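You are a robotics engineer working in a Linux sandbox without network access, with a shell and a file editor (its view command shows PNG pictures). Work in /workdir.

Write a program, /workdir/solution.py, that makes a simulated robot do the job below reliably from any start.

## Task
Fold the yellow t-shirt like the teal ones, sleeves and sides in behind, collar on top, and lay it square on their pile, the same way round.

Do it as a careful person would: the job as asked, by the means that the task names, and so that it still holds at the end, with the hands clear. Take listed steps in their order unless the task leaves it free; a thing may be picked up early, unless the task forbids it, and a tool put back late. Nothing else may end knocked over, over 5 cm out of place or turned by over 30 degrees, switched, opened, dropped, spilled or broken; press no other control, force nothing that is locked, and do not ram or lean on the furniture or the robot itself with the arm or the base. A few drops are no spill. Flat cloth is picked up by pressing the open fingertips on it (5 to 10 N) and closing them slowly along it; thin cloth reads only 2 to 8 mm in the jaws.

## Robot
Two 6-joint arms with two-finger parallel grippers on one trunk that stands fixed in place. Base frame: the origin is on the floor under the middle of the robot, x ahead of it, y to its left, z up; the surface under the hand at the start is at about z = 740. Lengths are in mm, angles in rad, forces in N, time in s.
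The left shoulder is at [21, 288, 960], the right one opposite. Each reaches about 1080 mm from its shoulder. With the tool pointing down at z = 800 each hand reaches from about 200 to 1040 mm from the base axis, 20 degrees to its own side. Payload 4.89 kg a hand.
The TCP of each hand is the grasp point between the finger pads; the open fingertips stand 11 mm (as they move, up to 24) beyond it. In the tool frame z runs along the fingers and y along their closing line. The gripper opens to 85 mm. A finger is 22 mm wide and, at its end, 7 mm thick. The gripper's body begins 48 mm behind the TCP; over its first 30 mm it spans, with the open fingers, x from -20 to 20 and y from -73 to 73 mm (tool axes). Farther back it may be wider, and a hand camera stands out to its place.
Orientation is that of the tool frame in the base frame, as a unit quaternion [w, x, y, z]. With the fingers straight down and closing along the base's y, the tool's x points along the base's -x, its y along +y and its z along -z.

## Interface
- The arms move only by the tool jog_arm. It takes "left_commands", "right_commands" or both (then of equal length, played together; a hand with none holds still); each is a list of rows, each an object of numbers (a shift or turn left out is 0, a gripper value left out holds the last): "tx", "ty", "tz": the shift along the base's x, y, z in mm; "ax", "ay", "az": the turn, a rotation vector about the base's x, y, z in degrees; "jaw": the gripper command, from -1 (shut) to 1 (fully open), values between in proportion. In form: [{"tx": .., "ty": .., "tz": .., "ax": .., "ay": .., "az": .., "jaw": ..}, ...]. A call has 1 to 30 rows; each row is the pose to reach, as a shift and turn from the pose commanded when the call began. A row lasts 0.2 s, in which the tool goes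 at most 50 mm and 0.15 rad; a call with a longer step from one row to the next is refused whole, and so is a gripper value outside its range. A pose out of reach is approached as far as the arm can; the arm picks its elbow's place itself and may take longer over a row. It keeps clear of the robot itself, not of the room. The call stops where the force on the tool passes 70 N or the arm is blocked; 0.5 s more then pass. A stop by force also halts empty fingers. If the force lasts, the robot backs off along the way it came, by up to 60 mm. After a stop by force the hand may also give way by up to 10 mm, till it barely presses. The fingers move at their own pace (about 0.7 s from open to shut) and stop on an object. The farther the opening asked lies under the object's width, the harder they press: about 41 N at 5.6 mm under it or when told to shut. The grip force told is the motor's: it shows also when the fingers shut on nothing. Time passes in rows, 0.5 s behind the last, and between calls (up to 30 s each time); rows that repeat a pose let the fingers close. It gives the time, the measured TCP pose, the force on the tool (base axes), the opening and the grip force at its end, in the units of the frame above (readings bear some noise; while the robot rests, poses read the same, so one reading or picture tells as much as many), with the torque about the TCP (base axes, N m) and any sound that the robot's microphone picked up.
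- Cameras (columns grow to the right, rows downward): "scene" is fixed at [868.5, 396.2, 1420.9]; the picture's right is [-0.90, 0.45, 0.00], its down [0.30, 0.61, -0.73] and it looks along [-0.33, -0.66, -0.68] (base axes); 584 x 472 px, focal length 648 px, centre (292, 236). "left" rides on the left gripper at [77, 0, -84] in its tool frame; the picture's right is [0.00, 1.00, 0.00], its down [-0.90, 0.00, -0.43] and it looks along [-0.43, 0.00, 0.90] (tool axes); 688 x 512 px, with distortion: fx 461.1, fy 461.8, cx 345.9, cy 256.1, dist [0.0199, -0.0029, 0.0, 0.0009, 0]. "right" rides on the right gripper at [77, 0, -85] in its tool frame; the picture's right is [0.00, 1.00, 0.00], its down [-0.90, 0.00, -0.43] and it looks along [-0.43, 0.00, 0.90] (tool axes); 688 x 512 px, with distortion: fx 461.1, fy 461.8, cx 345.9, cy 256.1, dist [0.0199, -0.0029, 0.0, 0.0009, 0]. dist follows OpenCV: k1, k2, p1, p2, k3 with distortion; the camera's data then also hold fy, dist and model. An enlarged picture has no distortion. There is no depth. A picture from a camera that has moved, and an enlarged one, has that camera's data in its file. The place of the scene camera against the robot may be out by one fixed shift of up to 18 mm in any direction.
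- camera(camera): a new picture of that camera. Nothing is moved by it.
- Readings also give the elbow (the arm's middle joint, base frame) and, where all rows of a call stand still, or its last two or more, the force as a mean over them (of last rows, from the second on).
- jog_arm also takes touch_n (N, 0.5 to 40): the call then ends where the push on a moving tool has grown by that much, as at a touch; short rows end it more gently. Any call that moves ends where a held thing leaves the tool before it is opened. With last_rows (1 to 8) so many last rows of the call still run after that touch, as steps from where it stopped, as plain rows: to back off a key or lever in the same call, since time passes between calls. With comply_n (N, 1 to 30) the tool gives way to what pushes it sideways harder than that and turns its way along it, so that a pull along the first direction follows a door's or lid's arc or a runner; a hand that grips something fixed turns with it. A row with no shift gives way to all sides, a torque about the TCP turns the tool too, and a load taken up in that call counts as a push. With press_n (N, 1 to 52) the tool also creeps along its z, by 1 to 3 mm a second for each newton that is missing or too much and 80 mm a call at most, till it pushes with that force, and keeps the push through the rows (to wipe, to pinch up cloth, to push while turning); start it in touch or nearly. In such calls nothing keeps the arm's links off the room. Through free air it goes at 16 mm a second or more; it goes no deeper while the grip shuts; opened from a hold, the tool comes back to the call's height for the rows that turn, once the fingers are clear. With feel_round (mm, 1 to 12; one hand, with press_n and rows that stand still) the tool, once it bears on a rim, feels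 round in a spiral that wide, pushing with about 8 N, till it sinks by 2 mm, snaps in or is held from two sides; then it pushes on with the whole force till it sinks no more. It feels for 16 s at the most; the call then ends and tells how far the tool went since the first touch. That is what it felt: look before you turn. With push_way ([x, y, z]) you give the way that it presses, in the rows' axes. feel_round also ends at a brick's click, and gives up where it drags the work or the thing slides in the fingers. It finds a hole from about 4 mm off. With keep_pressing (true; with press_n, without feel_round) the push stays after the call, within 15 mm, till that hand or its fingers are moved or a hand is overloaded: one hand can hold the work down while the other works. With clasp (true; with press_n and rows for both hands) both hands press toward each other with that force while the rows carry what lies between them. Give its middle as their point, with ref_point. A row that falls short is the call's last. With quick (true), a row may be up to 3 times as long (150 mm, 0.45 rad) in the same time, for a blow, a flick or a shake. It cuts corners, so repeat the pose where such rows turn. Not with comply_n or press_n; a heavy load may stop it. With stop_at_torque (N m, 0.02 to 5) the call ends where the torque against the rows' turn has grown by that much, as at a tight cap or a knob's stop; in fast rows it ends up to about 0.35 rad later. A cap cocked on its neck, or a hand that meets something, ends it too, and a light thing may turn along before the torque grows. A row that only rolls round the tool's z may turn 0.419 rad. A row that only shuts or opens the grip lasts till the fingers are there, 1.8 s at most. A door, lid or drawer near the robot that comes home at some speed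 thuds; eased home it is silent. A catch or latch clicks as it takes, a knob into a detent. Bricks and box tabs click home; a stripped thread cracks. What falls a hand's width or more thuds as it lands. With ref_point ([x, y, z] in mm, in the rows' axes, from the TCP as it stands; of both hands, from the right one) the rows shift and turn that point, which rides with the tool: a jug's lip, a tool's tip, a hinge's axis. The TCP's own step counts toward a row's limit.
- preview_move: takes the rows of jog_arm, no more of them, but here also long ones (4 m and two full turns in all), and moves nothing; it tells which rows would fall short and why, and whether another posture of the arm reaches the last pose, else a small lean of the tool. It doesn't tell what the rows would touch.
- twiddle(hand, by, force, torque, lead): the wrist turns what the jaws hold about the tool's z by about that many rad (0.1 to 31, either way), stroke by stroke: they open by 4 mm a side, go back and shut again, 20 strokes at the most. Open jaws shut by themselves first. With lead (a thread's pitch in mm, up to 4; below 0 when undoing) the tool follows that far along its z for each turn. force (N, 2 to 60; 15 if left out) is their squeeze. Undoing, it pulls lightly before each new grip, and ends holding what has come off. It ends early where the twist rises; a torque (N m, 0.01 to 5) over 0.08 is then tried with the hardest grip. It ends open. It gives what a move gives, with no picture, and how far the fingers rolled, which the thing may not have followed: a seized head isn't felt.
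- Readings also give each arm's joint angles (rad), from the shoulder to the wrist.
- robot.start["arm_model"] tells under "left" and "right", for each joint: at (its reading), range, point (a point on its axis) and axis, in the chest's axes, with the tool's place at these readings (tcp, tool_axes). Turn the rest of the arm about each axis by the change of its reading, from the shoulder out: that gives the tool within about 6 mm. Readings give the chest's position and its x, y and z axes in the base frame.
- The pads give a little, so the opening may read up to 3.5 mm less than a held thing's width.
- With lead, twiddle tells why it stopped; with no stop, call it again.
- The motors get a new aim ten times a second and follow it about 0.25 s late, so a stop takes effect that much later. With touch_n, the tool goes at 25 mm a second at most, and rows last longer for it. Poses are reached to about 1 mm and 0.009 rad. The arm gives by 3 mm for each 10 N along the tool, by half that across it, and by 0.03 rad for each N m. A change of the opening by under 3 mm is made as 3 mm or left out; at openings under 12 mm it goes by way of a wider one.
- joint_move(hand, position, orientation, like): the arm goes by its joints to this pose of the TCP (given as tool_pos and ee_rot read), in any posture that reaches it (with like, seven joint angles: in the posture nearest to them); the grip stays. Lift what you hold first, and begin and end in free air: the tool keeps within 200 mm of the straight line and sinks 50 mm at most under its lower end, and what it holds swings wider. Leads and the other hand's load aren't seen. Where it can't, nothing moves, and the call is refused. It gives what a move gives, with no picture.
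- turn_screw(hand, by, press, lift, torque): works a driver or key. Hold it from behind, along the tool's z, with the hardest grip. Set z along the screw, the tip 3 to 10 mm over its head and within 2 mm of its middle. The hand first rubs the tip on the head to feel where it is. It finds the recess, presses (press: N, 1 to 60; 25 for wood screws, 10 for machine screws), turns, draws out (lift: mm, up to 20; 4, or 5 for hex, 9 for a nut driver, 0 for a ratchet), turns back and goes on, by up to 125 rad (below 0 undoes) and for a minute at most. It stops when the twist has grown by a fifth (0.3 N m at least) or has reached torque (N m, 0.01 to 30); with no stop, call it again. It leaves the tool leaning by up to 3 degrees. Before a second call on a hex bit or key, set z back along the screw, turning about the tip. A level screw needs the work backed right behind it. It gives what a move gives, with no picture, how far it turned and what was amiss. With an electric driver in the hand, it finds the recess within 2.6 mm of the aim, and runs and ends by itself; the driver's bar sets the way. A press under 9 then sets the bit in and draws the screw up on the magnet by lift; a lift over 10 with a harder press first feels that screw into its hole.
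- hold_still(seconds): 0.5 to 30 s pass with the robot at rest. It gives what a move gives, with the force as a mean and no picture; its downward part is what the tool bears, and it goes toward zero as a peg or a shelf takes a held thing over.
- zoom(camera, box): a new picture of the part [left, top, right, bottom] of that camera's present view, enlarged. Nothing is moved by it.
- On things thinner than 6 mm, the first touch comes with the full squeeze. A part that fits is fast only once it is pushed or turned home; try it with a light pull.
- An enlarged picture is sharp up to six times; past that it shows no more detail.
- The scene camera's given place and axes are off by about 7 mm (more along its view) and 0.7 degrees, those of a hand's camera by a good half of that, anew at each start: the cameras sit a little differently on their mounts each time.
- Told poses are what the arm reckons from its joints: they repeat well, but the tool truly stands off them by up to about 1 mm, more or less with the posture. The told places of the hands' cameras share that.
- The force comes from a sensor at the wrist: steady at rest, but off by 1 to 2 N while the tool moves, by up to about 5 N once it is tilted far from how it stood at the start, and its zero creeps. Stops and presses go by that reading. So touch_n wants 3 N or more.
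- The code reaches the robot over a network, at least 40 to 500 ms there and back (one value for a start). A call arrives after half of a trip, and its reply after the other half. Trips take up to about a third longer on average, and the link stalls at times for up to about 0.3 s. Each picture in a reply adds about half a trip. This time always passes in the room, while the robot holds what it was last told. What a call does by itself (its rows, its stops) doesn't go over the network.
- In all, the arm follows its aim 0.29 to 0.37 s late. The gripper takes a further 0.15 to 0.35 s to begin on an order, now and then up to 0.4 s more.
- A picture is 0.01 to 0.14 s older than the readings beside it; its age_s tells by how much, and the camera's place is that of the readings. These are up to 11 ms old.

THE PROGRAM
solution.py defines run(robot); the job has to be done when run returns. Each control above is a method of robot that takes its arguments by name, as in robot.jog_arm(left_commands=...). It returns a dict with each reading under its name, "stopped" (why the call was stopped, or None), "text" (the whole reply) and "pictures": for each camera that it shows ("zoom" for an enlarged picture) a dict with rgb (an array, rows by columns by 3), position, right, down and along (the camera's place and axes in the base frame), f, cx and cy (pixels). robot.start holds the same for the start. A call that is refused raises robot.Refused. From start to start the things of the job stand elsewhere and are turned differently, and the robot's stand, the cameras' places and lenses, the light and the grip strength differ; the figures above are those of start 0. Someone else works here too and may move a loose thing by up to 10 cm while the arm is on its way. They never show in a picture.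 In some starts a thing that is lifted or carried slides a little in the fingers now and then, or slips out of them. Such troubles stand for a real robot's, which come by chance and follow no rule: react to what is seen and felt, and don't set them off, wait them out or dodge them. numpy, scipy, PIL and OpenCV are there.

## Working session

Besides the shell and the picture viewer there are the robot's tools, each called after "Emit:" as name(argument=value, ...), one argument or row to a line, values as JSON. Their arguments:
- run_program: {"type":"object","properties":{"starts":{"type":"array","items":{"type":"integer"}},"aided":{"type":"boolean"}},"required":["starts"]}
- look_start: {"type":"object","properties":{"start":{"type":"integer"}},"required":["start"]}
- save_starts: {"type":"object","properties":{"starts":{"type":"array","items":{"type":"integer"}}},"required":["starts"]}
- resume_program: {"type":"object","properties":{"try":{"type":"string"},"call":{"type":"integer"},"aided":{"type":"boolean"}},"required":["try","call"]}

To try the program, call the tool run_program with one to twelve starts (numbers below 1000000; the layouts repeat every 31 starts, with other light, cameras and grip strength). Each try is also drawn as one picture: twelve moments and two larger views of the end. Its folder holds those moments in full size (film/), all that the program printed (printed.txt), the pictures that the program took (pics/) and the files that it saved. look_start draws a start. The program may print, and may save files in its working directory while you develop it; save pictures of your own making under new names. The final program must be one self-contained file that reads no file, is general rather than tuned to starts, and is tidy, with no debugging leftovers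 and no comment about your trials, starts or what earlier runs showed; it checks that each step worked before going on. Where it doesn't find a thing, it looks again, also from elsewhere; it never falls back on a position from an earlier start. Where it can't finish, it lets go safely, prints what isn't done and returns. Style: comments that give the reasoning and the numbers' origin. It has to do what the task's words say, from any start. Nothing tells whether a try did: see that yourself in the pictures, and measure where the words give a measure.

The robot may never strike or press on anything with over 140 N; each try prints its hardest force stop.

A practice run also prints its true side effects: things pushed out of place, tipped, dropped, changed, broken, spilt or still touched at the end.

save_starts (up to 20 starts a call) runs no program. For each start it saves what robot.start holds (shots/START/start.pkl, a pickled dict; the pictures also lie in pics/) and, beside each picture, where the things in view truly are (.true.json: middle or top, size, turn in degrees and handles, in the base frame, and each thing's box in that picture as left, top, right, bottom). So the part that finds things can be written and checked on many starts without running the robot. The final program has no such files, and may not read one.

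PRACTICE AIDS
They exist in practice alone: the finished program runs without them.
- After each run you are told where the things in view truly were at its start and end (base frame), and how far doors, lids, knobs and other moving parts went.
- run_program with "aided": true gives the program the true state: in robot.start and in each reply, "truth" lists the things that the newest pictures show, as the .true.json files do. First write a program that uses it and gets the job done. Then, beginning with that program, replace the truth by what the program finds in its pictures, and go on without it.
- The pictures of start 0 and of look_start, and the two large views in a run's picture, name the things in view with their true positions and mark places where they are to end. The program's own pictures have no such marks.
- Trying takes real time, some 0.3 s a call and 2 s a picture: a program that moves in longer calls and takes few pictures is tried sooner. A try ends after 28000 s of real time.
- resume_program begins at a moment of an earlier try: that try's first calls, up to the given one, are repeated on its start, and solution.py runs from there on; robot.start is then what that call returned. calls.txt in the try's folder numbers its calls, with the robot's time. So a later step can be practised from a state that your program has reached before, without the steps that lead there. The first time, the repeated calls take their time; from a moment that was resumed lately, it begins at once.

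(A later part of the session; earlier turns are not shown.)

```bash
cd /workdir; ls; cat solution.py; cat src/a_head.py; cat src/b_arms.py
```

```text
dev
pics
runs
shots
solution.py
src
start0
import sys,pickle; sys.path.insert(0,'/workdir/dev')
from core import *
def run(robot):
    j=Job(robot); V=j.survey()
    D=dict(survey=[v.picture for v in V])
    p=max([o for o in (v.patch(v.cloth(v.teal),782) for v in V) if o],key=lambda o:(o.whole,o.area))
    s=max([o for o in (v.shirt() for v in V) if o],key=lambda o:(o.whole,o.area))
    D['pile']=j.look(p.centre,height=500).picture
    D['heap']=j.look(s.centre,height=500).picture
    pickle.dump(D,open('d.pkl','wb'))
"""Fold the yellow t-shirt and lay it square on the teal pile.

1. Survey the table: the free top, the pile and the shirt.
2. Open the heap: take its two farthest ends, stretch it and lay it down, till the hem shows.
3. Hang it by the hem corners and lay it flat, face down, collar toward the robot.
4. Fold each side in by its sleeve, which leaves a strip as wide as the pile.
5. Lift the strip by the shoulders, lay its lower half on the pile and the upper half over that.

Every step starts from a new picture, and a step that failed leads back to an earlier one.
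Lengths are in mm and angles in degrees, in the base frame.
"""
import itertools

import cv2
import numpy as np
from scipy import ndimage
from scipy.spatial.transform import Rotation

HANDS = ("left", "right")
UP = np.array([0.0, 0.0, 1.0])
TABLE = 740.0   # the table top, as given; pinches feel for it by force
TIP = 24.0      # the shut fingertips stand this far beyond the TCP
TRAVEL = 900.0  # fingertip height that clears a heap (110 mm) and the pile


class Setback(Exception):
    """A step did not come off; the shirt has to be looked at anew."""


def unit(angle):
    return np.array([np.cos(np.radians(angle)), np.sin(np.radians(angle))])


def bearing(vector):
    return float(np.degrees(np.arctan2(vector[1], vector[0])))


def wrap(angle):
    return (angle + 180.0) % 360.0 - 180.0


def norm(vector):
    return np.linalg.norm(vector, axis=-1)


def left_of(vector):
    return np.array([-vector[1], vector[0]])


def at(point, z):
    return np.array([point[0], point[1], z], float)


# ---------------------------------------------------------------- arm model
# A pose is [x, y, z, yaw, lean x, lean y]: the place of the shut fingertips, the turn about
# the vertical (the jaws close across that bearing, the camera trails it) and the lean of the
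# fingers from straight down, as an angle along the way they point.

DOWN = Rotation.from_quat([0, 1, 0, 0])
# Base axes and link lengths as robot.start["arm_model"] gives them. Both wrists stand 134 mm
# inward of their arm's plane.
BASE = {"left": np.array([60.0, 420.0, 960.0]), "right": np.array([60.0, -420.0, 960.0])}
INWARD = {"left": -1.0, "right": 1.0}
UPPER_ARM, FOREARM, WRIST_OFFSET, WRIST_LINK, WRIST_TO_TCP = 425.0, 392.0, 134.0, 100.0, 242.0
PARK = {"left": np.array([490.0, 600, 1030, 20, 0, 0]), "right": np.array([490.0, -600, 1030, -20, 0, 0])}


def rotation(pose):
    pose = np.asarray(pose, float)
    zero = np.zeros(pose.shape[:-1])
    lean = Rotation.from_rotvec(np.stack([pose[..., 5], -pose[..., 4], zero], -1), degrees=True)
    return lean * Rotation.from_rotvec(np.stack([zero, zero, pose[..., 3]], -1), degrees=True) * DOWN


def tcp(pose):
    return pose[..., :3] - TIP * rotation(pose).apply(UP)


def arm_bearing(hand, point):
    return bearing(np.asarray(point)[:2] - BASE[hand][:2])


def near_yaw(hand, point, yaw):
    """The same yaw, counted from the middle of the last joint's range."""
    middle = arm_bearing(hand, point)
    return middle + wrap(yaw - middle)


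def arm_shape(hand, poses):
    """Balls that cover the arm in each pose, their radii, and the room (mm) that the pose
    leaves to the arm's limits, the robot's body and the table."""
    x, y, z = rotation(poses).as_matrix().transpose(2, 0, 1)
    base, tip = BASE[hand], poses[:, :3]
    wrist = tip - (TIP + WRIST_TO_TCP) * z
    out = wrist - base
    radius = np.maximum(norm(out[:, :2]), WRIST_OFFSET + 1)
    swing = np.arctan2(out[:, 1], out[:, 0]) - INWARD[hand] * np.arcsin(WRIST_OFFSET / radius)
    ahead = np.stack([np.cos(swing), np.sin(swing), 0 * swing], 1)
    across = np.cross(UP, ahead)
    side = INWARD[hand] * across
    link = np.cross(z, across)
    link /= norm(link)[:, None] + 1e-9
    knuckle = wrist - WRIST_LINK * link
    forward, rise = ((knuckle - base) * ahead).sum(1), knuckle[:, 2] - base[2]
    span = np.hypot(forward, rise)
    lift = np.arctan2(rise, forward) + np.arccos(
        np.clip((UPPER_ARM ** 2 + span ** 2 - FOREARM ** 2) / (2 * UPPER_ARM * span), -1, 1))
    elbow = base + UPPER_ARM * (np.cos(lift)[:, None] * ahead + np.sin(lift)[:, None] * UP)
    column = np.tile(base, (len(poses), 1))
    # (from, to, radius, balls); the radii are a little over what preview_move lets pass.
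    parts = [(column - 160 * UP, column + 20 * UP, 62, 4), (base + 138 * side, elbow + 138 * side, 58, 9),
             (elbow + 90 * side, elbow - 30 * side, 60, 3), (elbow, knuckle - 127 * side, 45, 10),
             (knuckle - 170 * side, knuckle, 45, 5), (knuckle - 50 * link, wrist, 45, 4),
             (wrist - 50 * z, tip - 100 * z, 45, 7), (tip - 84 * z - 35 * y, tip - 84 * z + 35 * y, 25, 3),
             (tip - 125 * z - 45 * x, tip - 125 * z + 85 * x, 24, 5), (tip - 50 * z, tip - 15 * z, 18, 2)]
    balls = np.concatenate([np.linspace(a, b, n, axis=1) for a, b, _, n in parts], 1)
    radii = np.concatenate([np.full(n, float(r)) for _, _, r, n in parts])
    own = (norm(balls[:, :13, None] - balls[:, None, 26:]) - radii[:13, None] - radii[26:]).min((1, 2))
    # The beam that carries the arms ends at x = 160 and z = 798.
    beam = (norm(np.maximum(balls[:, 26:, ::2] - [160, 798], 0)) - radii[26:]).min(1)
    table = (balls[:, 13:-2, 2] - radii[13:-2]).min(1) - TABLE
    roll = 170 - np.abs(poses[:, 3] - np.degrees(swing))
    room = np.min([UPPER_ARM + FOREARM - span - 8, span - 190, radius - 190, own - 10, beam - 10, table - 10,
                   2 * (roll - 12)], 0)
    return balls, radii, room


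def joint_room(left_poses, right_poses):
    """Room (mm) for every pairing of a left and a right pose."""
    (a, radii, room_a), (b, _, room_b) = arm_shape("left", left_poses), arm_shape("right", right_poses)
    a, b = a.reshape(-1, 3).astype(np.float32), b.reshape(-1, 3).astype(np.float32)
    apart = np.sqrt(np.maximum((a * a).sum(1)[:, None] + (b * b).sum(1) - 2 * a @ b.T, 0))
    apart = apart.reshape(len(left_poses), len(radii), len(right_poses), len(radii))
    gap = ((apart - radii.astype(np.float32)).min(3) - radii[:, None]).min(1)
    return np.minimum(gap, np.minimum(room_a[:, None], room_b))


ANY_LEAN = np.array([[0, 0]] + [size * unit(way) for size in (14, 28, 42, 56) for way in range(0, 360, 45)])


def stop(point, z, yaw, flat=False):
    """The poses to choose from at one point of a path. With flat, both fingertips have to meet
    the table together, so the hand may lean only about the line that the jaws close along."""
    leans = np.outer([0, 8, -8, 16, -16, 24, -24, 32, -32], unit(yaw)) if flat else ANY_LEAN
    return np.c_[np.tile([point[0], point[1], z, yaw], (len(leans), 1)), leans]


def choose_postures(left_stops, right_stops):
    """Pick one pose at each stop for both hands, as upright and as steady as room allows
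    (dynamic programming). Gives the cost, the least room and the two paths."""
    total, back, rooms = None, [], []
    for k, (left, right) in enumerate(zip(left_stops, right_stops)):
        room = joint_room(left, right)
        cost = (norm(left[:, 4:])[:, None] + norm(right[:, 4:])) * 0.4
        cost += np.maximum(15 - room, 0) + 20 * np.maximum(-room, 0)
        if k:
            change = [norm(now[:, None, 4:] - before[k - 1][:, 4:])
                      for now, before in ((left, left_stops), (right, right_stops))]
            by_left = (change[0] * (1 + change[0] / 20))[:, :, None] + total
            by_right = by_left.min(1)[:, None, :] + change[1] * (1 + change[1] / 20)
            back.append((by_left.argmin(1), by_right.argmin(2)))
            cost += by_right.min(2)
        total = cost
        rooms.append(room)
    picks = [np.unravel_index(total.argmin(), total.shape)]
    for from_left, from_right in back[::-1]:
        i, j = picks[0]
        picks.insert(0, (from_left[i, from_right[i, j]], from_right[i, j]))
    paths = {"left": [s[i] for s, (i, _) in zip(left_stops, picks)],
             "right": [s[j] for s, (_, j) in zip(right_stops, picks)]}
    return float(total.min()), min(room[pick] for room, pick in zip(rooms, picks)), paths


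def path_room(paths):
    """The least room along the straight pieces of two paths of equal length."""
    left, right = (np.concatenate([np.linspace(a, b, 8) for a, b in zip(paths[h], paths[h][1:])]) for h in HANDS)
    return float(np.diag(joint_room(left, right)).min())


# ---------------------------------------------------------------- motion

def jog_row(shift, turn, opening):
    row = dict(zip(("tx", "ty", "tz", "ax", "ay", "az"), map(float, np.r_[shift, turn])))
    if opening is not None:
        row["jaw"] = float(np.clip(opening / 42.5 - 1, -1, 1))
    return row


class Arms:
    def __init__(self, robot):
        self.robot, self.reading = robot, robot.start

    def measured(self, hand):
        w, x, y, z = self.reading[hand + "_ee_rot"]
        return np.array(self.reading[hand + "_tool_pos"], float), Rotation.from_quat([x, y, z, w])

    def pose(self, hand):
        place, turn = self.measured(hand)
        fingers = turn.apply(UP)
        lean = np.degrees(np.arccos(np.clip(-fingers[2], -1, 1))) * unit(bearing(fingers))
        upright = rotation([0, 0, 0, 0, *lean]) * DOWN.inv()
        yaw = bearing((upright.inv() * turn).apply([-1, 0, 0]))
        return np.r_[place + TIP * fingers, near_yaw(hand, place, yaw), lean]

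    def width(self, hand):
        return self.reading[hand + "_width"]

    def force(self, hand):
        return np.array(self.reading[hand + "_ft_force"], float)

    def jog(self, **arguments):
        self.reading = self.robot.jog_arm(**arguments)

    def follow(self, paths, step=45.0, opening=None):
        """Move the hands together through their poses, by step mm a row at the most."""
        rows = {hand: [self.pose(hand)] for hand in paths}
        for poses in zip(*paths.values()):
            count = 1
            for hand, pose in zip(paths, poses):
                last = rows[hand][-1]
                turn = np.hypot(pose[3] - last[3], norm(pose[4:] - last[4:]))
                # A row may turn 8.6 degrees; leaning also swings the TCP about the fingertips.
                count = max(count, np.ceil(norm(tcp(pose) - tcp(last)) / step), np.ceil(turn / 7.5))
            for hand, pose in zip(paths, poses):
                rows[hand] += list(np.linspace(rows[hand][-1], pose, int(count) + 1)[1:])
        for first in range(1, len(rows[hand]), 30):
            commands = {}
            for hand, poses in rows.items():
                place, turn = tcp(poses[first - 1]), rotation(poses[first - 1])
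                commands[hand + "_commands"] = [
                    jog_row(tcp(pose) - place, (rotation(pose) * turn.inv()).as_rotvec(degrees=True), opening)
                    for pose in poses[first:first + 30]]
            self.jog(**commands)
            if self.reading["stopped"]:
                raise Setback("a move was stopped: " + self.reading["stopped"])
            if any(norm(self.pose(hand)[:3] - poses[first:first + 30][-1][:3]) > 15 for hand, poses in rows.items()):
                raise Setback("a hand fell short of its path")

    def travel(self, goals, opening=None):
        """Bring empty hands to poses by a way that keeps them over the things and off each other."""
        now = {hand: self.pose(hand) for hand in HANDS}
        goal = {**now, **goals}

        def raised(pose):
            return np.r_[pose[:2], max(pose[2], TRAVEL), pose[3:]]

        start, end = ({h: raised(p[h]) if h in goals else p[h] for h in HANDS} for p in (now, goal))
        near = all(norm(now[h][:2] - goal[h][:2]) < 40 for h in HANDS)
        ways = [[]] if near else []
        ways.append([start, end])
        for hand, other in (HANDS, HANDS[::-1]):
            ways.append([start, {hand: end[hand], other: start[other]}, end])
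            ways.append([start, {hand: start[hand], other: PARK[other]}, {hand: end[hand], other: PARK[other]}, end])
        ways.append([start, PARK, end])
        best = None
        for way in ways:
            paths = {h: [p[h] for p in [now] + way + [goal]] for h in HANDS}
            room = path_room(paths)
            if best is None or room > best[0] + 3:
                best = room, paths
            if room > 0:
                break
        self.follow({h: path[1:] for h, path in best[1].items()}, opening=opening)
```

```bash
cd /workdir; cat src/c_vision.py; cat src/d_job.py; cat dev/build.sh; cat dev/fake.py
```

```text
# ---------------------------------------------------------------- pictures

def to_pixels(picture, points):
    ray = np.asarray(points, float) - picture["position"]
    depth = np.maximum(ray @ picture["along"], 1.0)
    x, y = (np.clip(ray @ picture[axis] / depth, -2, 2) for axis in ("right", "down"))
    k1, k2, p1, p2, k3 = picture.get("dist", np.zeros(5))
    r = x * x + y * y
    gain = 1 + r * (k1 + r * (k2 + r * k3))
    x, y = x * gain + 2 * p1 * x * y + p2 * (r + 2 * x * x), y * gain + p1 * (r + 2 * y * y) + 2 * p2 * x * y
    return np.stack([picture["cx"] + picture["f"] * x, picture["cy"] + picture.get("fy", picture["f"]) * y], -1)


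def to_plane(picture, pixels, z):
    matrix = np.array([[picture["f"], 0, picture["cx"]], [0, picture.get("fy", picture["f"]), picture["cy"]],
                       [0, 0, 1]])
    flat = cv2.undistortPoints(np.asarray(pixels, float).reshape(-1, 1, 2), matrix,
                               np.asarray(picture.get("dist", np.zeros(5)), float))[:, 0]
    ray = np.outer(flat[:, 0], picture["right"]) + np.outer(flat[:, 1], picture["down"]) + picture["along"]
    return (picture["position"] + ray * ((z - picture["position"][2]) / np.minimum(ray[:, 2:], -0.05)))[:, :2]


class View:
    """One picture, sorted by colour. Ratios of the channels do not change with shade, and
    taking them against the wood of the same picture takes out the camera's colour cast."""

    def __init__(self, picture):
        self.picture = picture
        rgb = cv2.GaussianBlur(picture["rgb"].astype(np.float32), (0, 0), 1.0)
        self.grey = picture["rgb"].astype(np.float32).mean(2)
        red, green, blue = np.log(rgb + 4).transpose(2, 0, 1)
        cool, pale = green - red, blue - green
        lit = rgb.max(2) > 25
        warm = (rgb.max(2) > 45) & (cool < -0.1) & (pale < -0.27) & (2 * cool - pale < 0.25)
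        if warm.mean() > 0.03:
            cool, pale = cool - np.median(cool[warm]) - 0.27, pale - np.median(pale[warm]) - 0.47
        # As (cool, pale): wood (-0.27, -0.47), yellow (-0.24, -1.05), teal (0.7, -0.08),
        # the print's blue (0.4, 0.25), floor and robot about (-0.08, -0.08).
        self.yellow = lit & (2 * cool - pale > 0.2) & (pale < -0.62) & (cool < 0.1)
        self.wood = (rgb.max(2) > 40) & (np.abs(2 * cool - pale + 0.07) < 0.14) & (pale < -0.3)
        self.teal = (cool > 0.25) & (pale < 0.4 * cool - 0.15)
        self.blue = lit & (cool > 0.15) & (pale > 0.4 * cool - 0.1)
        # Hidden from view: beyond the frame, and behind the dark fingers that reach in from below.
        dark = (rgb.max(2) < 110) & (pale > -0.3) & (cool < 0.1)
        dark[:len(dark) // 2] = False
        labels, _ = ndimage.label(dark)
        self.hidden = np.isin(labels, labels[-1][labels[-1] > 0])
        self.hidden[[0, -1]] = self.hidden[:, [0, -1]] = True

    def sample(self, image, points, z, outside=0.0):
        """The image's values where the given points, at height z, show."""
        points = np.asarray(points, float)
        pixels = to_pixels(self.picture, np.concatenate([points, np.full(points.shape[:-1] + (1,), z)], -1))
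        return ndimage.map_coordinates(image.astype(np.float32), np.moveaxis(pixels[..., ::-1], -1, 0), order=1,
                                       cval=outside)

    def patch(self, mask, z):
        """The largest patch of a mask as an Outline at height z, or None."""
        mask = cv2.morphologyEx(mask.astype(np.uint8), cv2.MORPH_OPEN, np.ones((3, 3), np.uint8))
        mask = cv2.morphologyEx(mask, cv2.MORPH_CLOSE, np.ones((5, 5), np.uint8))
        contours, _ = cv2.findContours(mask, cv2.RETR_EXTERNAL, cv2.CHAIN_APPROX_NONE)
        pixels = max(contours, key=cv2.contourArea, default=None)
        if pixels is None or cv2.contourArea(pixels) < 1200:
            return None
        pixels = pixels[:, 0]
        cut = ndimage.binary_dilation(self.hidden, iterations=5)[pixels[:, 1], pixels[:, 0]].sum() > 3
        return Outline(to_plane(self.picture, pixels, z), self, whole=not cut)

    def cloth(self, colour):
        """A shirt's colour together with its print, which may reach the outline."""
        labels, _ = ndimage.label(ndimage.binary_dilation(self.blue, iterations=3))
        mask = colour.copy()
        for label, box in enumerate(ndimage.find_objects(labels), 1):
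            spot = labels[box] == label
            rim = ndimage.binary_dilation(spot, iterations=3) & ~spot
            if rim.any() and colour[box][rim].mean() > 0.3:
                mask[box] |= spot
        return mask

    def shirt(self, z=TABLE + 5):
        return self.patch(self.cloth(self.yellow), z)


class Outline:
    """A closed outline, anticlockwise, with a point every 2 mm."""
    SPACING = 2.0

    def __init__(self, points, view, whole):
        if cv2.contourArea(points.astype(np.float32), oriented=True) < 0:
            points = points[::-1]
        points = ndimage.gaussian_filter1d(points, 1.0, axis=0, mode="wrap")
        ring = np.vstack([points, points[:1]])
        run = np.r_[0, np.cumsum(norm(np.diff(ring, axis=0)))]
        even = np.arange(0, run[-1], self.SPACING)
        self.points = np.c_[np.interp(even, run, ring[:, 0]), np.interp(even, run, ring[:, 1])]
        self.view, self.whole = view, whole
        moments = cv2.moments(self.points.astype(np.float32))
        self.area = moments["m00"]
        self.centre = np.array([moments["m10"], moments["m01"]]) / self.area

    def depth(self, point):
        """How far a point lies inside."""
        return cv2.pointPolygonTest(self.points.astype(np.float32), (float(point[0]), float(point[1])), True)

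    def onward(self, index, length):
        return self.points[(index + int(round(length / self.SPACING))) % len(self.points)]

    def corners(self, arm=26, least=50):
        """Indices where the outline turns left by least degrees or more, judged over arm mm."""
        index = np.arange(len(self.points))
        before, after = self.points - self.onward(index, -arm), self.onward(index, arm) - self.points
        turn = np.degrees(np.arctan2(before[:, 0] * after[:, 1] - before[:, 1] * after[:, 0], (before * after).sum(1)))
        peak = ndimage.maximum_filter1d(turn, int(arm / self.SPACING) * 2 + 1, mode="wrap")
        return index[(turn == peak) & (turn > least)]


class TableMap:
    """Where the table top is bare (or bears only the shirt), on a 10 mm grid."""
    X, Y = np.arange(100.0, 1300, 10), np.arange(-1100.0, 1100, 10)

    def __init__(self, views):
        grid = np.stack(np.meshgrid(self.X, self.Y, indexing="ij"), -1)
        free = np.any([view.sample(view.wood | view.cloth(view.yellow), grid, TABLE) > 0.5 for view in views], 0)
        labels, _ = ndimage.label(ndimage.binary_opening(ndimage.binary_closing(free), iterations=2))
        self.free = labels == 1 + np.argmax(np.bincount(labels.ravel(), minlength=2)[1:])
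        self.margins = 10 * (ndimage.distance_transform_edt(self.free) - ndimage.distance_transform_edt(~self.free))

    def margin(self, points):
        """How far points lie inside the free top."""
        cells = (np.asarray(points) - [self.X[0], self.Y[0]]) / 10
        return ndimage.map_coordinates(self.margins, np.moveaxis(cells, -1, 0), order=1, cval=-200.0) - 5


# ---------------------------------------------------------------- the job

class Job:
    def __init__(self, robot):
        self.robot, self.arms = robot, Arms(robot)

    def shot(self, camera):
        return View(self.robot.camera(camera=camera)["pictures"][camera])

    def viewpoint(self, point, yaw=None, height=580.0, hands=HANDS):
        """The hand and pose that show a point from most nearly above, the other arm parked."""
        best = None
        for hand in hands:
            other = HANDS[hand == "left"]
            outward = arm_bearing(hand, point)
            yaws = [outward] if yaw is None else [near_yaw(hand, point, yaw + turn) for turn in (0, -20, 20)]
            poses, costs = [], []
            for (k, heading), rise, slant in itertools.product(enumerate(yaws), (0, -40, -80), range(-8, 41, 6)):
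                # The camera sits 77 mm to the side of the fingers and 108 mm behind their tips,
                # and looks 25.5 degrees across them. The point is put 5 degrees over the
                # picture's middle, away from the fingers.
                pose = np.r_[0, 0, 0, heading, (slant + 5 - 25.5) * unit(heading)]
                camera = at(point - (height + rise) * np.tan(np.radians(slant)) * unit(heading), TABLE + height + rise)
                pose[:3] = camera - rotation(pose).apply([77, 0, -108])
                poses.append(pose)
                costs.append(abs(slant) - 0.15 * rise + 6 * (k > 0) + norm(point - BASE[hand][:2]) / 100)
            poses, parked = np.array(poses), PARK[other][None]
            room = (joint_room(poses, parked) if hand == "left" else joint_room(parked, poses)).ravel()
            costs = np.array(costs) + 5 * np.maximum(10 - room, 0)
            if best is None or costs.min() < best[0]:
                best = costs.min(), hand, poses[costs.argmin()]
        return best[1:]

    def look(self, point, yaw=None, height=580.0):
        hand, pose = self.viewpoint(np.asarray(point, float), yaw, height)
        self.arms.travel({**PARK, hand: pose}, opening=85)
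        return self.shot(hand)

    def survey(self):
        """Pictures of all the table within reach, by both hands."""
        views = []
        for point in ([420, 380], [760, 420], [720, 60], [400, 60]):
            goals = {hand: self.viewpoint(np.array(point) * [1, -INWARD[hand]] + [0, -100 * INWARD[hand] * (point[1] < 100)],
                                          0, hands=[hand])[1] for hand in HANDS}
            self.arms.travel(goals, opening=85)
            views += [self.shot(hand) for hand in HANDS]
        return views
cd /workdir; cat src/a_head.py src/b_arms.py src/c_vision.py src/d_job.py > dev/core.py
"kinematic stand-in for the robot: checks row limits and room, no cloth"
import sys,pickle; sys.path.insert(0,'/workdir/dev')
import core; from core import *
class Fake:
    class Refused(Exception): pass
    def __init__(s,n):
        s.start=pickle.load(open(f'/workdir/shots/{n}/start.pkl','rb')); s.st=dict(s.start); s.worst=99; s.t=0; s.a=Arms(s); s.a.reading=s.st
    def jog_arm(s,**kw):
        B={h:s.a.measured(h) for h in HANDS}; n=len(kw.get('left_commands') or kw['right_commands']); assert n<=30; s.t+=0.2*n+0.7
        for i in range(n):
            for h in HANDS:
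                if h+'_commands' not in kw: continue
                r=kw[h+'_commands'][i]; p=B[h][0]+[r.get(k,0) for k in ('tx','ty','tz')]; R=Rotation.from_rotvec([r.get(k,0) for k in ('ax','ay','az')],degrees=True)*B[h][1]
                p0,R0=s.a.measured(h); assert norm(p-p0)<=50 and (R*R0.inv()).magnitude()<=0.15,(norm(p-p0),(R*R0.inv()).magnitude())
                s.st[h+'_tool_pos']=p; s.st[h+'_ee_rot']=np.roll(R.as_quat(),1)
                if 'jaw' in r: s.st[h+'_width']=max(3,(r['jaw']+1)*42.5)
            s.worst=min(s.worst,joint_room(*(s.a.pose(h)[None] for h in HANDS))[0,0])
        return dict(s.st)
    def camera(s,camera): return s.start
```

Emit:
run_program(
  starts=[0,1,2,3,4,5,6,7,8,9,10,11],
)

```text
start 0: the program ran to its end; ended at 21 s after 16 calls; force stops 0; side effects: none; picture: runs/009_start0/film.png
truly, at the start (base frame, mm): yellow t-shirt middle [828.0, -100.0, 772.0], its own corners (two of the hem, then the upper outer ends) [[907.0, -106.0, 741.0], [834.0, -104.0, 741.0], [792.0, 5.0, 741.0], [871.0, -184.0, 741.0]], the middle of its top edge [748.0, -66.0, 745.0], 21% lying open; folded teal t-shirt middle [634.0, 206.0, 771.0], turned -97.0 degrees; folded teal t-shirt middle [640.0, 200.0, 750.0], turned -99.0 degrees
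truly, at the end (base frame, mm): yellow t-shirt middle [828.0, -100.0, 772.0], its own corners (two of the hem, then the upper outer ends) [[907.0, -106.0, 741.0], [834.0, -104.0, 741.0], [792.0, 5.0, 741.0], [871.0, -184.0, 741.0]], the middle of its top edge [748.0, -66.0, 745.0], 21% lying open

start 1: the program ran to its end; ended at 25 s after 16 calls; force stops 0; side effects: none; picture: runs/009_start1/film.png
truly, at the start (base frame, mm): yellow t-shirt middle [687.0, -143.0, 772.0], its own corners (two of the hem, then the upper outer ends) [[765.0, -130.0, 741.0], [694.0, -146.0, 741.0], [627.0, -51.0, 741.0], [750.0, -213.0, 741.0]], the middle of its top edge [601.0, -130.0, 745.0], 20% lying open; folded teal t-shirt middle [458.0, 144.0, 771.0], turned -74.0 degrees; folded teal t-shirt middle [465.0, 150.0, 750.0], turned -75.0 degrees
truly, at the end (base frame, mm): yellow t-shirt middle [687.0, -143.0, 772.0], its own corners (two of the hem, then the upper outer ends) [[765.0, -130.0, 741.0], [694.0, -146.0, 741.0], [627.0, -51.0, 741.0], [750.0, -213.0, 741.0]], the middle of its top edge [601.0, -130.0, 745.0], 20% lying open

start 2: the program ran to its end; ended at 24 s after 16 calls; force stops 0; side effects: none; picture: runs/009_start2/film.png
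truly, at the start (base frame, mm): yellow t-shirt middle [746.0, -135.0, 772.0], its own corners (two of the hem, then the upper outer ends) [[824.0, -122.0, 741.0], [753.0, -138.0, 741.0], [687.0, -41.0, 741.0], [808.0, -206.0, 741.0]], the middle of its top edge [660.0, -120.0, 745.0], 20% lying open; folded teal t-shirt middle [383.0, 160.0, 771.0], turned -89.0 degrees; folded teal t-shirt middle [390.0, 161.0, 750.0], turned -90.0 degrees
truly, at the end (base frame, mm): yellow t-shirt middle [746.0, -135.0, 772.0], its own corners (two of the hem, then the upper outer ends) [[824.0, -122.0, 741.0], [753.0, -138.0, 741.0], [687.0, -41.0, 741.0], [808.0, -206.0, 741.0]], the middle of its top edge [660.0, -120.0, 745.0], 20% lying open

start 3: the program ran to its end; ended at 25 s after 16 calls; force stops 0; side effects: none; picture: runs/009_start3/film.png
truly, at the start (base frame, mm): yellow t-shirt middle [767.0, -94.0, 772.0], its own corners (two of the hem, then the upper outer ends) [[846.0, -89.0, 741.0], [774.0, -98.0, 741.0], [717.0, 4.0, 741.0], [823.0, -170.0, 741.0]], the middle of its top edge [683.0, -72.0, 745.0], 20% lying open; folded teal t-shirt middle [532.0, 175.0, 771.0], turned -88.0 degrees; folded teal t-shirt middle [541.0, 178.0, 750.0], turned -89.0 degrees
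truly, at the end (base frame, mm): yellow t-shirt middle [767.0, -94.0, 772.0], its own corners (two of the hem, then the upper outer ends) [[846.0, -89.0, 741.0], [774.0, -98.0, 741.0], [717.0, 4.0, 741.0], [823.0, -170.0, 741.0]], the middle of its top edge [683.0, -72.0, 745.0], 20% lying open

start 4: the program ran to its end; ended at 19 s after 16 calls; force stops 0; side effects: none; picture: runs/009_start4/film.png
truly, at the start (base frame, mm): yellow t-shirt middle [758.0, -8.0, 772.0], its own corners (two of the hem, then the upper outer ends) [[836.0, 7.0, 741.0], [765.0, -10.0, 741.0], [696.0, 84.0, 741.0], [823.0, -77.0, 741.0]], the middle of its top edge [672.0, 4.0, 745.0], 20% lying open; folded teal t-shirt middle [399.0, 236.0, 750.0], turned -100.0 degrees
truly, at the end (base frame, mm): yellow t-shirt middle [758.0, -8.0, 772.0], its own corners (two of the hem, then the upper outer ends) [[836.0, 7.0, 741.0], [765.0, -10.0, 741.0], [696.0, 84.0, 741.0], [823.0, -77.0, 741.0]], the middle of its top edge [672.0, 4.0, 745.0], 20% lying open

start 5: the program ran to its end; ended at 21 s after 16 calls; force stops 0; side effects: none; picture: runs/009_start5/film.png
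truly, at the start (base frame, mm): yellow t-shirt middle [772.0, -113.0, 772.0], its own corners (two of the hem, then the upper outer ends) [[849.0, -92.0, 741.0], [779.0, -115.0, 741.0], [704.0, -26.0, 741.0], [841.0, -177.0, 741.0]], the middle of its top edge [685.0, -107.0, 745.0], 21% lying open; folded teal t-shirt middle [399.0, 3.0, 771.0], turned -87.0 degrees; folded teal t-shirt middle [408.0, 6.0, 750.0], turned -88.0 degrees
truly, at the end (base frame, mm): yellow t-shirt middle [772.0, -113.0, 772.0], its own corners (two of the hem, then the upper outer ends) [[849.0, -92.0, 741.0], [779.0, -115.0, 741.0], [704.0, -26.0, 741.0], [841.0, -177.0, 741.0]], the middle of its top edge [685.0, -107.0, 745.0], 21% lying open

start 6: the program ran to its end; ended at 19 s after 16 calls; force stops 0; side effects: none; picture: runs/009_start6/film.png
truly, at the start (base frame, mm): yellow t-shirt middle [713.0, 275.0, 772.0], its own corners (two of the hem, then the upper outer ends) [[792.0, 265.0, 741.0], [719.0, 270.0, 741.0], [682.0, 380.0, 741.0], [754.0, 189.0, 741.0]], the middle of its top edge [635.0, 312.0, 745.0], 21% lying open; folded teal t-shirt middle [396.0, 519.0, 771.0], turned -76.0 degrees; folded teal t-shirt middle [404.0, 527.0, 750.0], turned -77.0 degrees
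truly, at the end (base frame, mm): yellow t-shirt middle [713.0, 275.0, 772.0], its own corners (two of the hem, then the upper outer ends) [[792.0, 265.0, 741.0], [719.0, 270.0, 741.0], [682.0, 380.0, 741.0], [754.0, 189.0, 741.0]], the middle of its top edge [635.0, 312.0, 745.0], 21% lying open

start 7: the program ran to its end; ended at 20 s after 16 calls; force stops 0; side effects: none; picture: runs/009_start7/film.png
truly, at the start (base frame, mm): yellow t-shirt middle [739.0, 98.0, 772.0], its own corners (two of the hem, then the upper outer ends) [[814.0, 73.0, 741.0], [744.0, 93.0, 741.0], [730.0, 208.0, 741.0], [761.0, 7.0, 741.0]], the middle of its top edge [669.0, 151.0, 745.0], 21% lying open; folded teal t-shirt middle [477.0, 267.0, 771.0], turned -81.0 degrees; folded teal t-shirt middle [485.0, 275.0, 750.0], turned -82.0 degrees
truly, at the end (base frame, mm): yellow t-shirt middle [739.0, 98.0, 772.0], its own corners (two of the hem, then the upper outer ends) [[814.0, 73.0, 741.0], [744.0, 93.0, 741.0], [730.0, 208.0, 741.0], [761.0, 7.0, 741.0]], the middle of its top edge [669.0, 151.0, 745.0], 21% lying open

start 8: the program ran to its end; ended at 22 s after 16 calls; force stops 0; side effects: none; picture: runs/009_start8/film.png
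truly, at the start (base frame, mm): yellow t-shirt middle [676.0, -106.0, 772.0], its own corners (two of the hem, then the upper outer ends) [[750.0, -78.0, 741.0], [683.0, -107.0, 741.0], [600.0, -26.0, 741.0], [751.0, -163.0, 741.0]], the middle of its top edge [589.0, -109.0, 745.0], 20% lying open; folded teal t-shirt middle [429.0, 145.0, 771.0], turned -123.0 degrees; folded teal t-shirt middle [433.0, 146.0, 750.0], turned -124.0 degrees
truly, at the end (base frame, mm): yellow t-shirt middle [676.0, -106.0, 772.0], its own corners (two of the hem, then the upper outer ends) [[750.0, -78.0, 741.0], [683.0, -107.0, 741.0], [600.0, -26.0, 741.0], [751.0, -163.0, 741.0]], the middle of its top edge [589.0, -109.0, 745.0], 20% lying open

start 9: the program ran to its end; ended at 20 s after 16 calls; force stops 0; side effects: none; picture: runs/009_start9/film.png
truly, at the start (base frame, mm): yellow t-shirt middle [761.0, -54.0, 772.0], its own corners (two of the hem, then the upper outer ends) [[840.0, -67.0, 741.0], [767.0, -59.0, 741.0], [733.0, 52.0, 741.0], [799.0, -141.0, 741.0]], the middle of its top edge [684.0, -15.0, 745.0], 21% lying open; folded teal t-shirt middle [482.0, 176.0, 771.0], turned -63.0 degrees; folded teal t-shirt middle [487.0, 175.0, 750.0], turned -64.0 degrees
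truly, at the end (base frame, mm): yellow t-shirt middle [761.0, -54.0, 772.0], its own corners (two of the hem, then the upper outer ends) [[840.0, -67.0, 741.0], [767.0, -59.0, 741.0], [733.0, 52.0, 741.0], [799.0, -141.0, 741.0]], the middle of its top edge [684.0, -15.0, 745.0], 21% lying open

start 10: the program ran to its end; ended at 19 s after 16 calls; force stops 0; side effects: none; picture: runs/009_start10/film.png
truly, at the start (base frame, mm): yellow t-shirt middle [734.0, 59.0, 772.0], its own corners (two of the hem, then the upper outer ends) [[813.0, 66.0, 741.0], [741.0, 55.0, 741.0], [681.0, 155.0, 741.0], [792.0, -16.0, 741.0]], the middle of its top edge [650.0, 78.0, 745.0], 20% lying open; folded teal t-shirt middle [368.0, 184.0, 771.0], turned -66.0 degrees; folded teal t-shirt middle [374.0, 185.0, 750.0], turned -67.0 degrees
truly, at the end (base frame, mm): yellow t-shirt middle [734.0, 59.0, 772.0], its own corners (two of the hem, then the upper outer ends) [[813.0, 66.0, 741.0], [741.0, 55.0, 741.0], [681.0, 155.0, 741.0], [792.0, -16.0, 741.0]], the middle of its top edge [650.0, 78.0, 745.0], 20% lying open

start 11: the program ran to its end; ended at 19 s after 16 calls; force stops 0; side effects: none; picture: runs/009_start11/film.png
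truly, at the start (base frame, mm): yellow t-shirt middle [760.0, -36.0, 772.0], its own corners (two of the hem, then the upper outer ends) [[839.0, -36.0, 741.0], [766.0, -40.0, 741.0], [715.0, 65.0, 741.0], [810.0, -116.0, 741.0]], the middle of its top edge [677.0, -9.0, 745.0], 21% lying open; folded teal t-shirt middle [483.0, 187.0, 771.0], turned -111.0 degrees; folded teal t-shirt middle [488.0, 188.0, 750.0], turned -112.0 degrees
truly, at the end (base frame, mm): yellow t-shirt middle [760.0, -36.0, 772.0], its own corners (two of the hem, then the upper outer ends) [[839.0, -36.0, 741.0], [766.0, -40.0, 741.0], [715.0, 65.0, 741.0], [810.0, -116.0, 741.0]], the middle of its top edge [677.0, -9.0, 745.0], 21% lying open
```

Emit:
run_program(
  starts=[12,13,14,15,16,17,18,19,20,21],
  aided=true,
)

```text
start 12: the program ran to its end; ended at 18 s after 16 calls; force stops 0; side effects: none; picture: runs/010_start12/film.png
truly, at the start (base frame, mm): yellow t-shirt middle [634.0, -207.0, 772.0], its own corners (two of the hem, then the upper outer ends) [[711.0, -224.0, 741.0], [639.0, -212.0, 741.0], [613.0, -99.0, 741.0], [666.0, -296.0, 741.0]], the middle of its top edge [559.0, -163.0, 745.0], 21% lying open; folded teal t-shirt middle [410.0, -3.0, 771.0], turned -63.0 degrees; folded teal t-shirt middle [415.0, -3.0, 750.0], turned -65.0 degrees
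truly, at the end (base frame, mm): yellow t-shirt middle [634.0, -207.0, 772.0], its own corners (two of the hem, then the upper outer ends) [[711.0, -224.0, 741.0], [639.0, -212.0, 741.0], [613.0, -99.0, 741.0], [666.0, -296.0, 741.0]], the middle of its top edge [559.0, -163.0, 745.0], 21% lying open

start 13: the program ran to its end; ended at 21 s after 16 calls; force stops 0; side effects: none; picture: runs/010_start13/film.png
truly, at the start (base frame, mm): yellow t-shirt middle [775.0, -162.0, 772.0], its own corners (two of the hem, then the upper outer ends) [[852.0, -179.0, 741.0], [780.0, -167.0, 741.0], [754.0, -54.0, 741.0], [807.0, -251.0, 741.0]], the middle of its top edge [700.0, -117.0, 745.0], 21% lying open; folded teal t-shirt middle [570.0, 145.0, 771.0], turned -95.0 degrees; folded teal t-shirt middle [576.0, 141.0, 750.0], turned -96.0 degrees
truly, at the end (base frame, mm): yellow t-shirt middle [775.0, -162.0, 772.0], its own corners (two of the hem, then the upper outer ends) [[852.0, -179.0, 741.0], [780.0, -167.0, 741.0], [754.0, -54.0, 741.0], [807.0, -251.0, 741.0]], the middle of its top edge [700.0, -117.0, 745.0], 21% lying open

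start 14: the program ran to its end; ended at 25 s after 16 calls; force stops 0; side effects: none; picture: runs/010_start14/film.png
truly, at the start (base frame, mm): yellow t-shirt middle [804.0, -56.0, 772.0], its own corners (two of the hem, then the upper outer ends) [[882.0, -46.0, 741.0], [811.0, -59.0, 741.0], [748.0, 40.0, 741.0], [863.0, -129.0, 741.0]], the middle of its top edge [719.0, -38.0, 745.0], 20% lying open; folded teal t-shirt middle [507.0, 213.0, 771.0], turned -67.0 degrees
truly, at the end (base frame, mm): yellow t-shirt middle [804.0, -56.0, 772.0], its own corners (two of the hem, then the upper outer ends) [[882.0, -46.0, 741.0], [811.0, -59.0, 741.0], [748.0, 40.0, 741.0], [863.0, -129.0, 741.0]], the middle of its top edge [719.0, -38.0, 745.0], 20% lying open

start 15: the program ran to its end; ended at 18 s after 16 calls; force stops 0; side effects: none; picture: runs/010_start15/film.png
truly, at the start (base frame, mm): yellow t-shirt middle [782.0, 288.0, 772.0], its own corners (two of the hem, then the upper outer ends) [[862.0, 287.0, 741.0], [789.0, 284.0, 741.0], [740.0, 390.0, 741.0], [831.0, 207.0, 741.0]], the middle of its top edge [700.0, 317.0, 745.0], 21% lying open; folded teal t-shirt middle [515.0, 460.0, 771.0], turned -80.0 degrees
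truly, at the end (base frame, mm): yellow t-shirt middle [782.0, 288.0, 772.0], its own corners (two of the hem, then the upper outer ends) [[862.0, 287.0, 741.0], [789.0, 284.0, 741.0], [740.0, 390.0, 741.0], [831.0, 207.0, 741.0]], the middle of its top edge [700.0, 317.0, 745.0], 21% lying open

start 16: the program ran to its end; ended at 17 s after 16 calls; force stops 0; side effects: none; picture: runs/010_start16/film.png
truly, at the start (base frame, mm): yellow t-shirt middle [739.0, 19.0, 772.0], its own corners (two of the hem, then the upper outer ends) [[818.0, 27.0, 741.0], [746.0, 16.0, 741.0], [686.0, 115.0, 741.0], [798.0, -56.0, 741.0]], the middle of its top edge [655.0, 38.0, 745.0], 20% lying open; folded teal t-shirt middle [331.0, 213.0, 771.0], turned -89.0 degrees; folded teal t-shirt middle [339.0, 214.0, 750.0], turned -90.0 degrees
truly, at the end (base frame, mm): yellow t-shirt middle [739.0, 19.0, 772.0], its own corners (two of the hem, then the upper outer ends) [[818.0, 27.0, 741.0], [746.0, 16.0, 741.0], [686.0, 115.0, 741.0], [798.0, -56.0, 741.0]], the middle of its top edge [655.0, 38.0, 745.0], 20% lying open

start 17: the program ran to its end; ended at 17 s after 16 calls; force stops 0; side effects: none; picture: runs/010_start17/film.png
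truly, at the start (base frame, mm): yellow t-shirt middle [713.0, 105.0, 772.0], its own corners (two of the hem, then the upper outer ends) [[792.0, 113.0, 741.0], [720.0, 101.0, 741.0], [659.0, 201.0, 741.0], [772.0, 30.0, 741.0]], the middle of its top edge [629.0, 123.0, 745.0], 21% lying open; folded teal t-shirt middle [423.0, 209.0, 771.0], turned -89.0 degrees; folded teal t-shirt middle [431.0, 210.0, 750.0], turned -90.0 degrees
truly, at the end (base frame, mm): yellow t-shirt middle [713.0, 105.0, 772.0], its own corners (two of the hem, then the upper outer ends) [[792.0, 113.0, 741.0], [720.0, 101.0, 741.0], [659.0, 201.0, 741.0], [772.0, 30.0, 741.0]], the middle of its top edge [629.0, 123.0, 745.0], 21% lying open

start 18: the program ran to its end; ended at 17 s after 16 calls; force stops 0; side effects: none; picture: runs/010_start18/film.png
truly, at the start (base frame, mm): yellow t-shirt middle [735.0, 313.0, 772.0], its own corners (two of the hem, then the upper outer ends) [[813.0, 329.0, 741.0], [742.0, 310.0, 741.0], [672.0, 403.0, 741.0], [801.0, 244.0, 741.0]], the middle of its top edge [649.0, 323.0, 745.0], 20% lying open; folded teal t-shirt middle [506.0, 480.0, 771.0], turned -103.0 degrees; folded teal t-shirt middle [512.0, 475.0, 750.0], turned -104.0 degrees
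truly, at the end (base frame, mm): yellow t-shirt middle [735.0, 313.0, 772.0], its own corners (two of the hem, then the upper outer ends) [[813.0, 329.0, 741.0], [742.0, 310.0, 741.0], [672.0, 403.0, 741.0], [801.0, 244.0, 741.0]], the middle of its top edge [649.0, 323.0, 745.0], 20% lying open

start 19: the program ran to its end; ended at 19 s after 16 calls; force stops 0; side effects: none; picture: runs/010_start19/film.png
truly, at the start (base frame, mm): yellow t-shirt middle [809.0, -283.0, 772.0], its own corners (two of the hem, then the upper outer ends) [[888.0, -292.0, 741.0], [815.0, -288.0, 741.0], [776.0, -178.0, 741.0], [851.0, -368.0, 741.0]], the middle of its top edge [730.0, -248.0, 745.0], 20% lying open; folded teal t-shirt middle [493.0, -57.0, 771.0], turned -104.0 degrees; folded teal t-shirt middle [499.0, -61.0, 750.0], turned -105.0 degrees
truly, at the end (base frame, mm): yellow t-shirt middle [809.0, -283.0, 772.0], its own corners (two of the hem, then the upper outer ends) [[888.0, -292.0, 741.0], [815.0, -288.0, 741.0], [776.0, -178.0, 741.0], [851.0, -368.0, 741.0]], the middle of its top edge [730.0, -248.0, 745.0], 20% lying open

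start 20: the program ran to its end; ended at 20 s after 16 calls; force stops 0; side effects: none; picture: runs/010_start20/film.png
truly, at the start (base frame, mm): yellow t-shirt middle [646.0, -56.0, 772.0], its own corners (two of the hem, then the upper outer ends) [[720.0, -84.0, 741.0], [650.0, -62.0, 741.0], [640.0, 54.0, 741.0], [665.0, -149.0, 741.0]], the middle of its top edge [578.0, -2.0, 745.0], 20% lying open; folded teal t-shirt middle [398.0, 193.0, 771.0], turned -82.0 degrees; folded teal t-shirt middle [406.0, 200.0, 750.0], turned -83.0 degrees
truly, at the end (base frame, mm): yellow t-shirt middle [646.0, -56.0, 772.0], its own corners (two of the hem, then the upper outer ends) [[720.0, -84.0, 741.0], [650.0, -62.0, 741.0], [640.0, 54.0, 741.0], [665.0, -149.0, 741.0]], the middle of its top edge [578.0, -2.0, 745.0], 20% lying open

start 21: the program ran to its end; ended at 18 s after 16 calls; force stops 0; side effects: none; picture: runs/010_start21/film.png
truly, at the start (base frame, mm): yellow t-shirt middle [750.0, 409.0, 772.0], its own corners (two of the hem, then the upper outer ends) [[827.0, 389.0, 741.0], [756.0, 404.0, 741.0], [733.0, 518.0, 741.0], [779.0, 319.0, 741.0]], the middle of its top edge [677.0, 456.0, 745.0], 21% lying open; folded teal t-shirt middle [411.0, 508.0, 771.0], turned -69.0 degrees; folded teal t-shirt middle [418.0, 511.0, 750.0], turned -70.0 degrees
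truly, at the end (base frame, mm): yellow t-shirt middle [750.0, 409.0, 772.0], its own corners (two of the hem, then the upper outer ends) [[827.0, 389.0, 741.0], [756.0, 404.0, 741.0], [733.0, 518.0, 741.0], [779.0, 319.0, 741.0]], the middle of its top edge [677.0, 456.0, 745.0], 21% lying open
```

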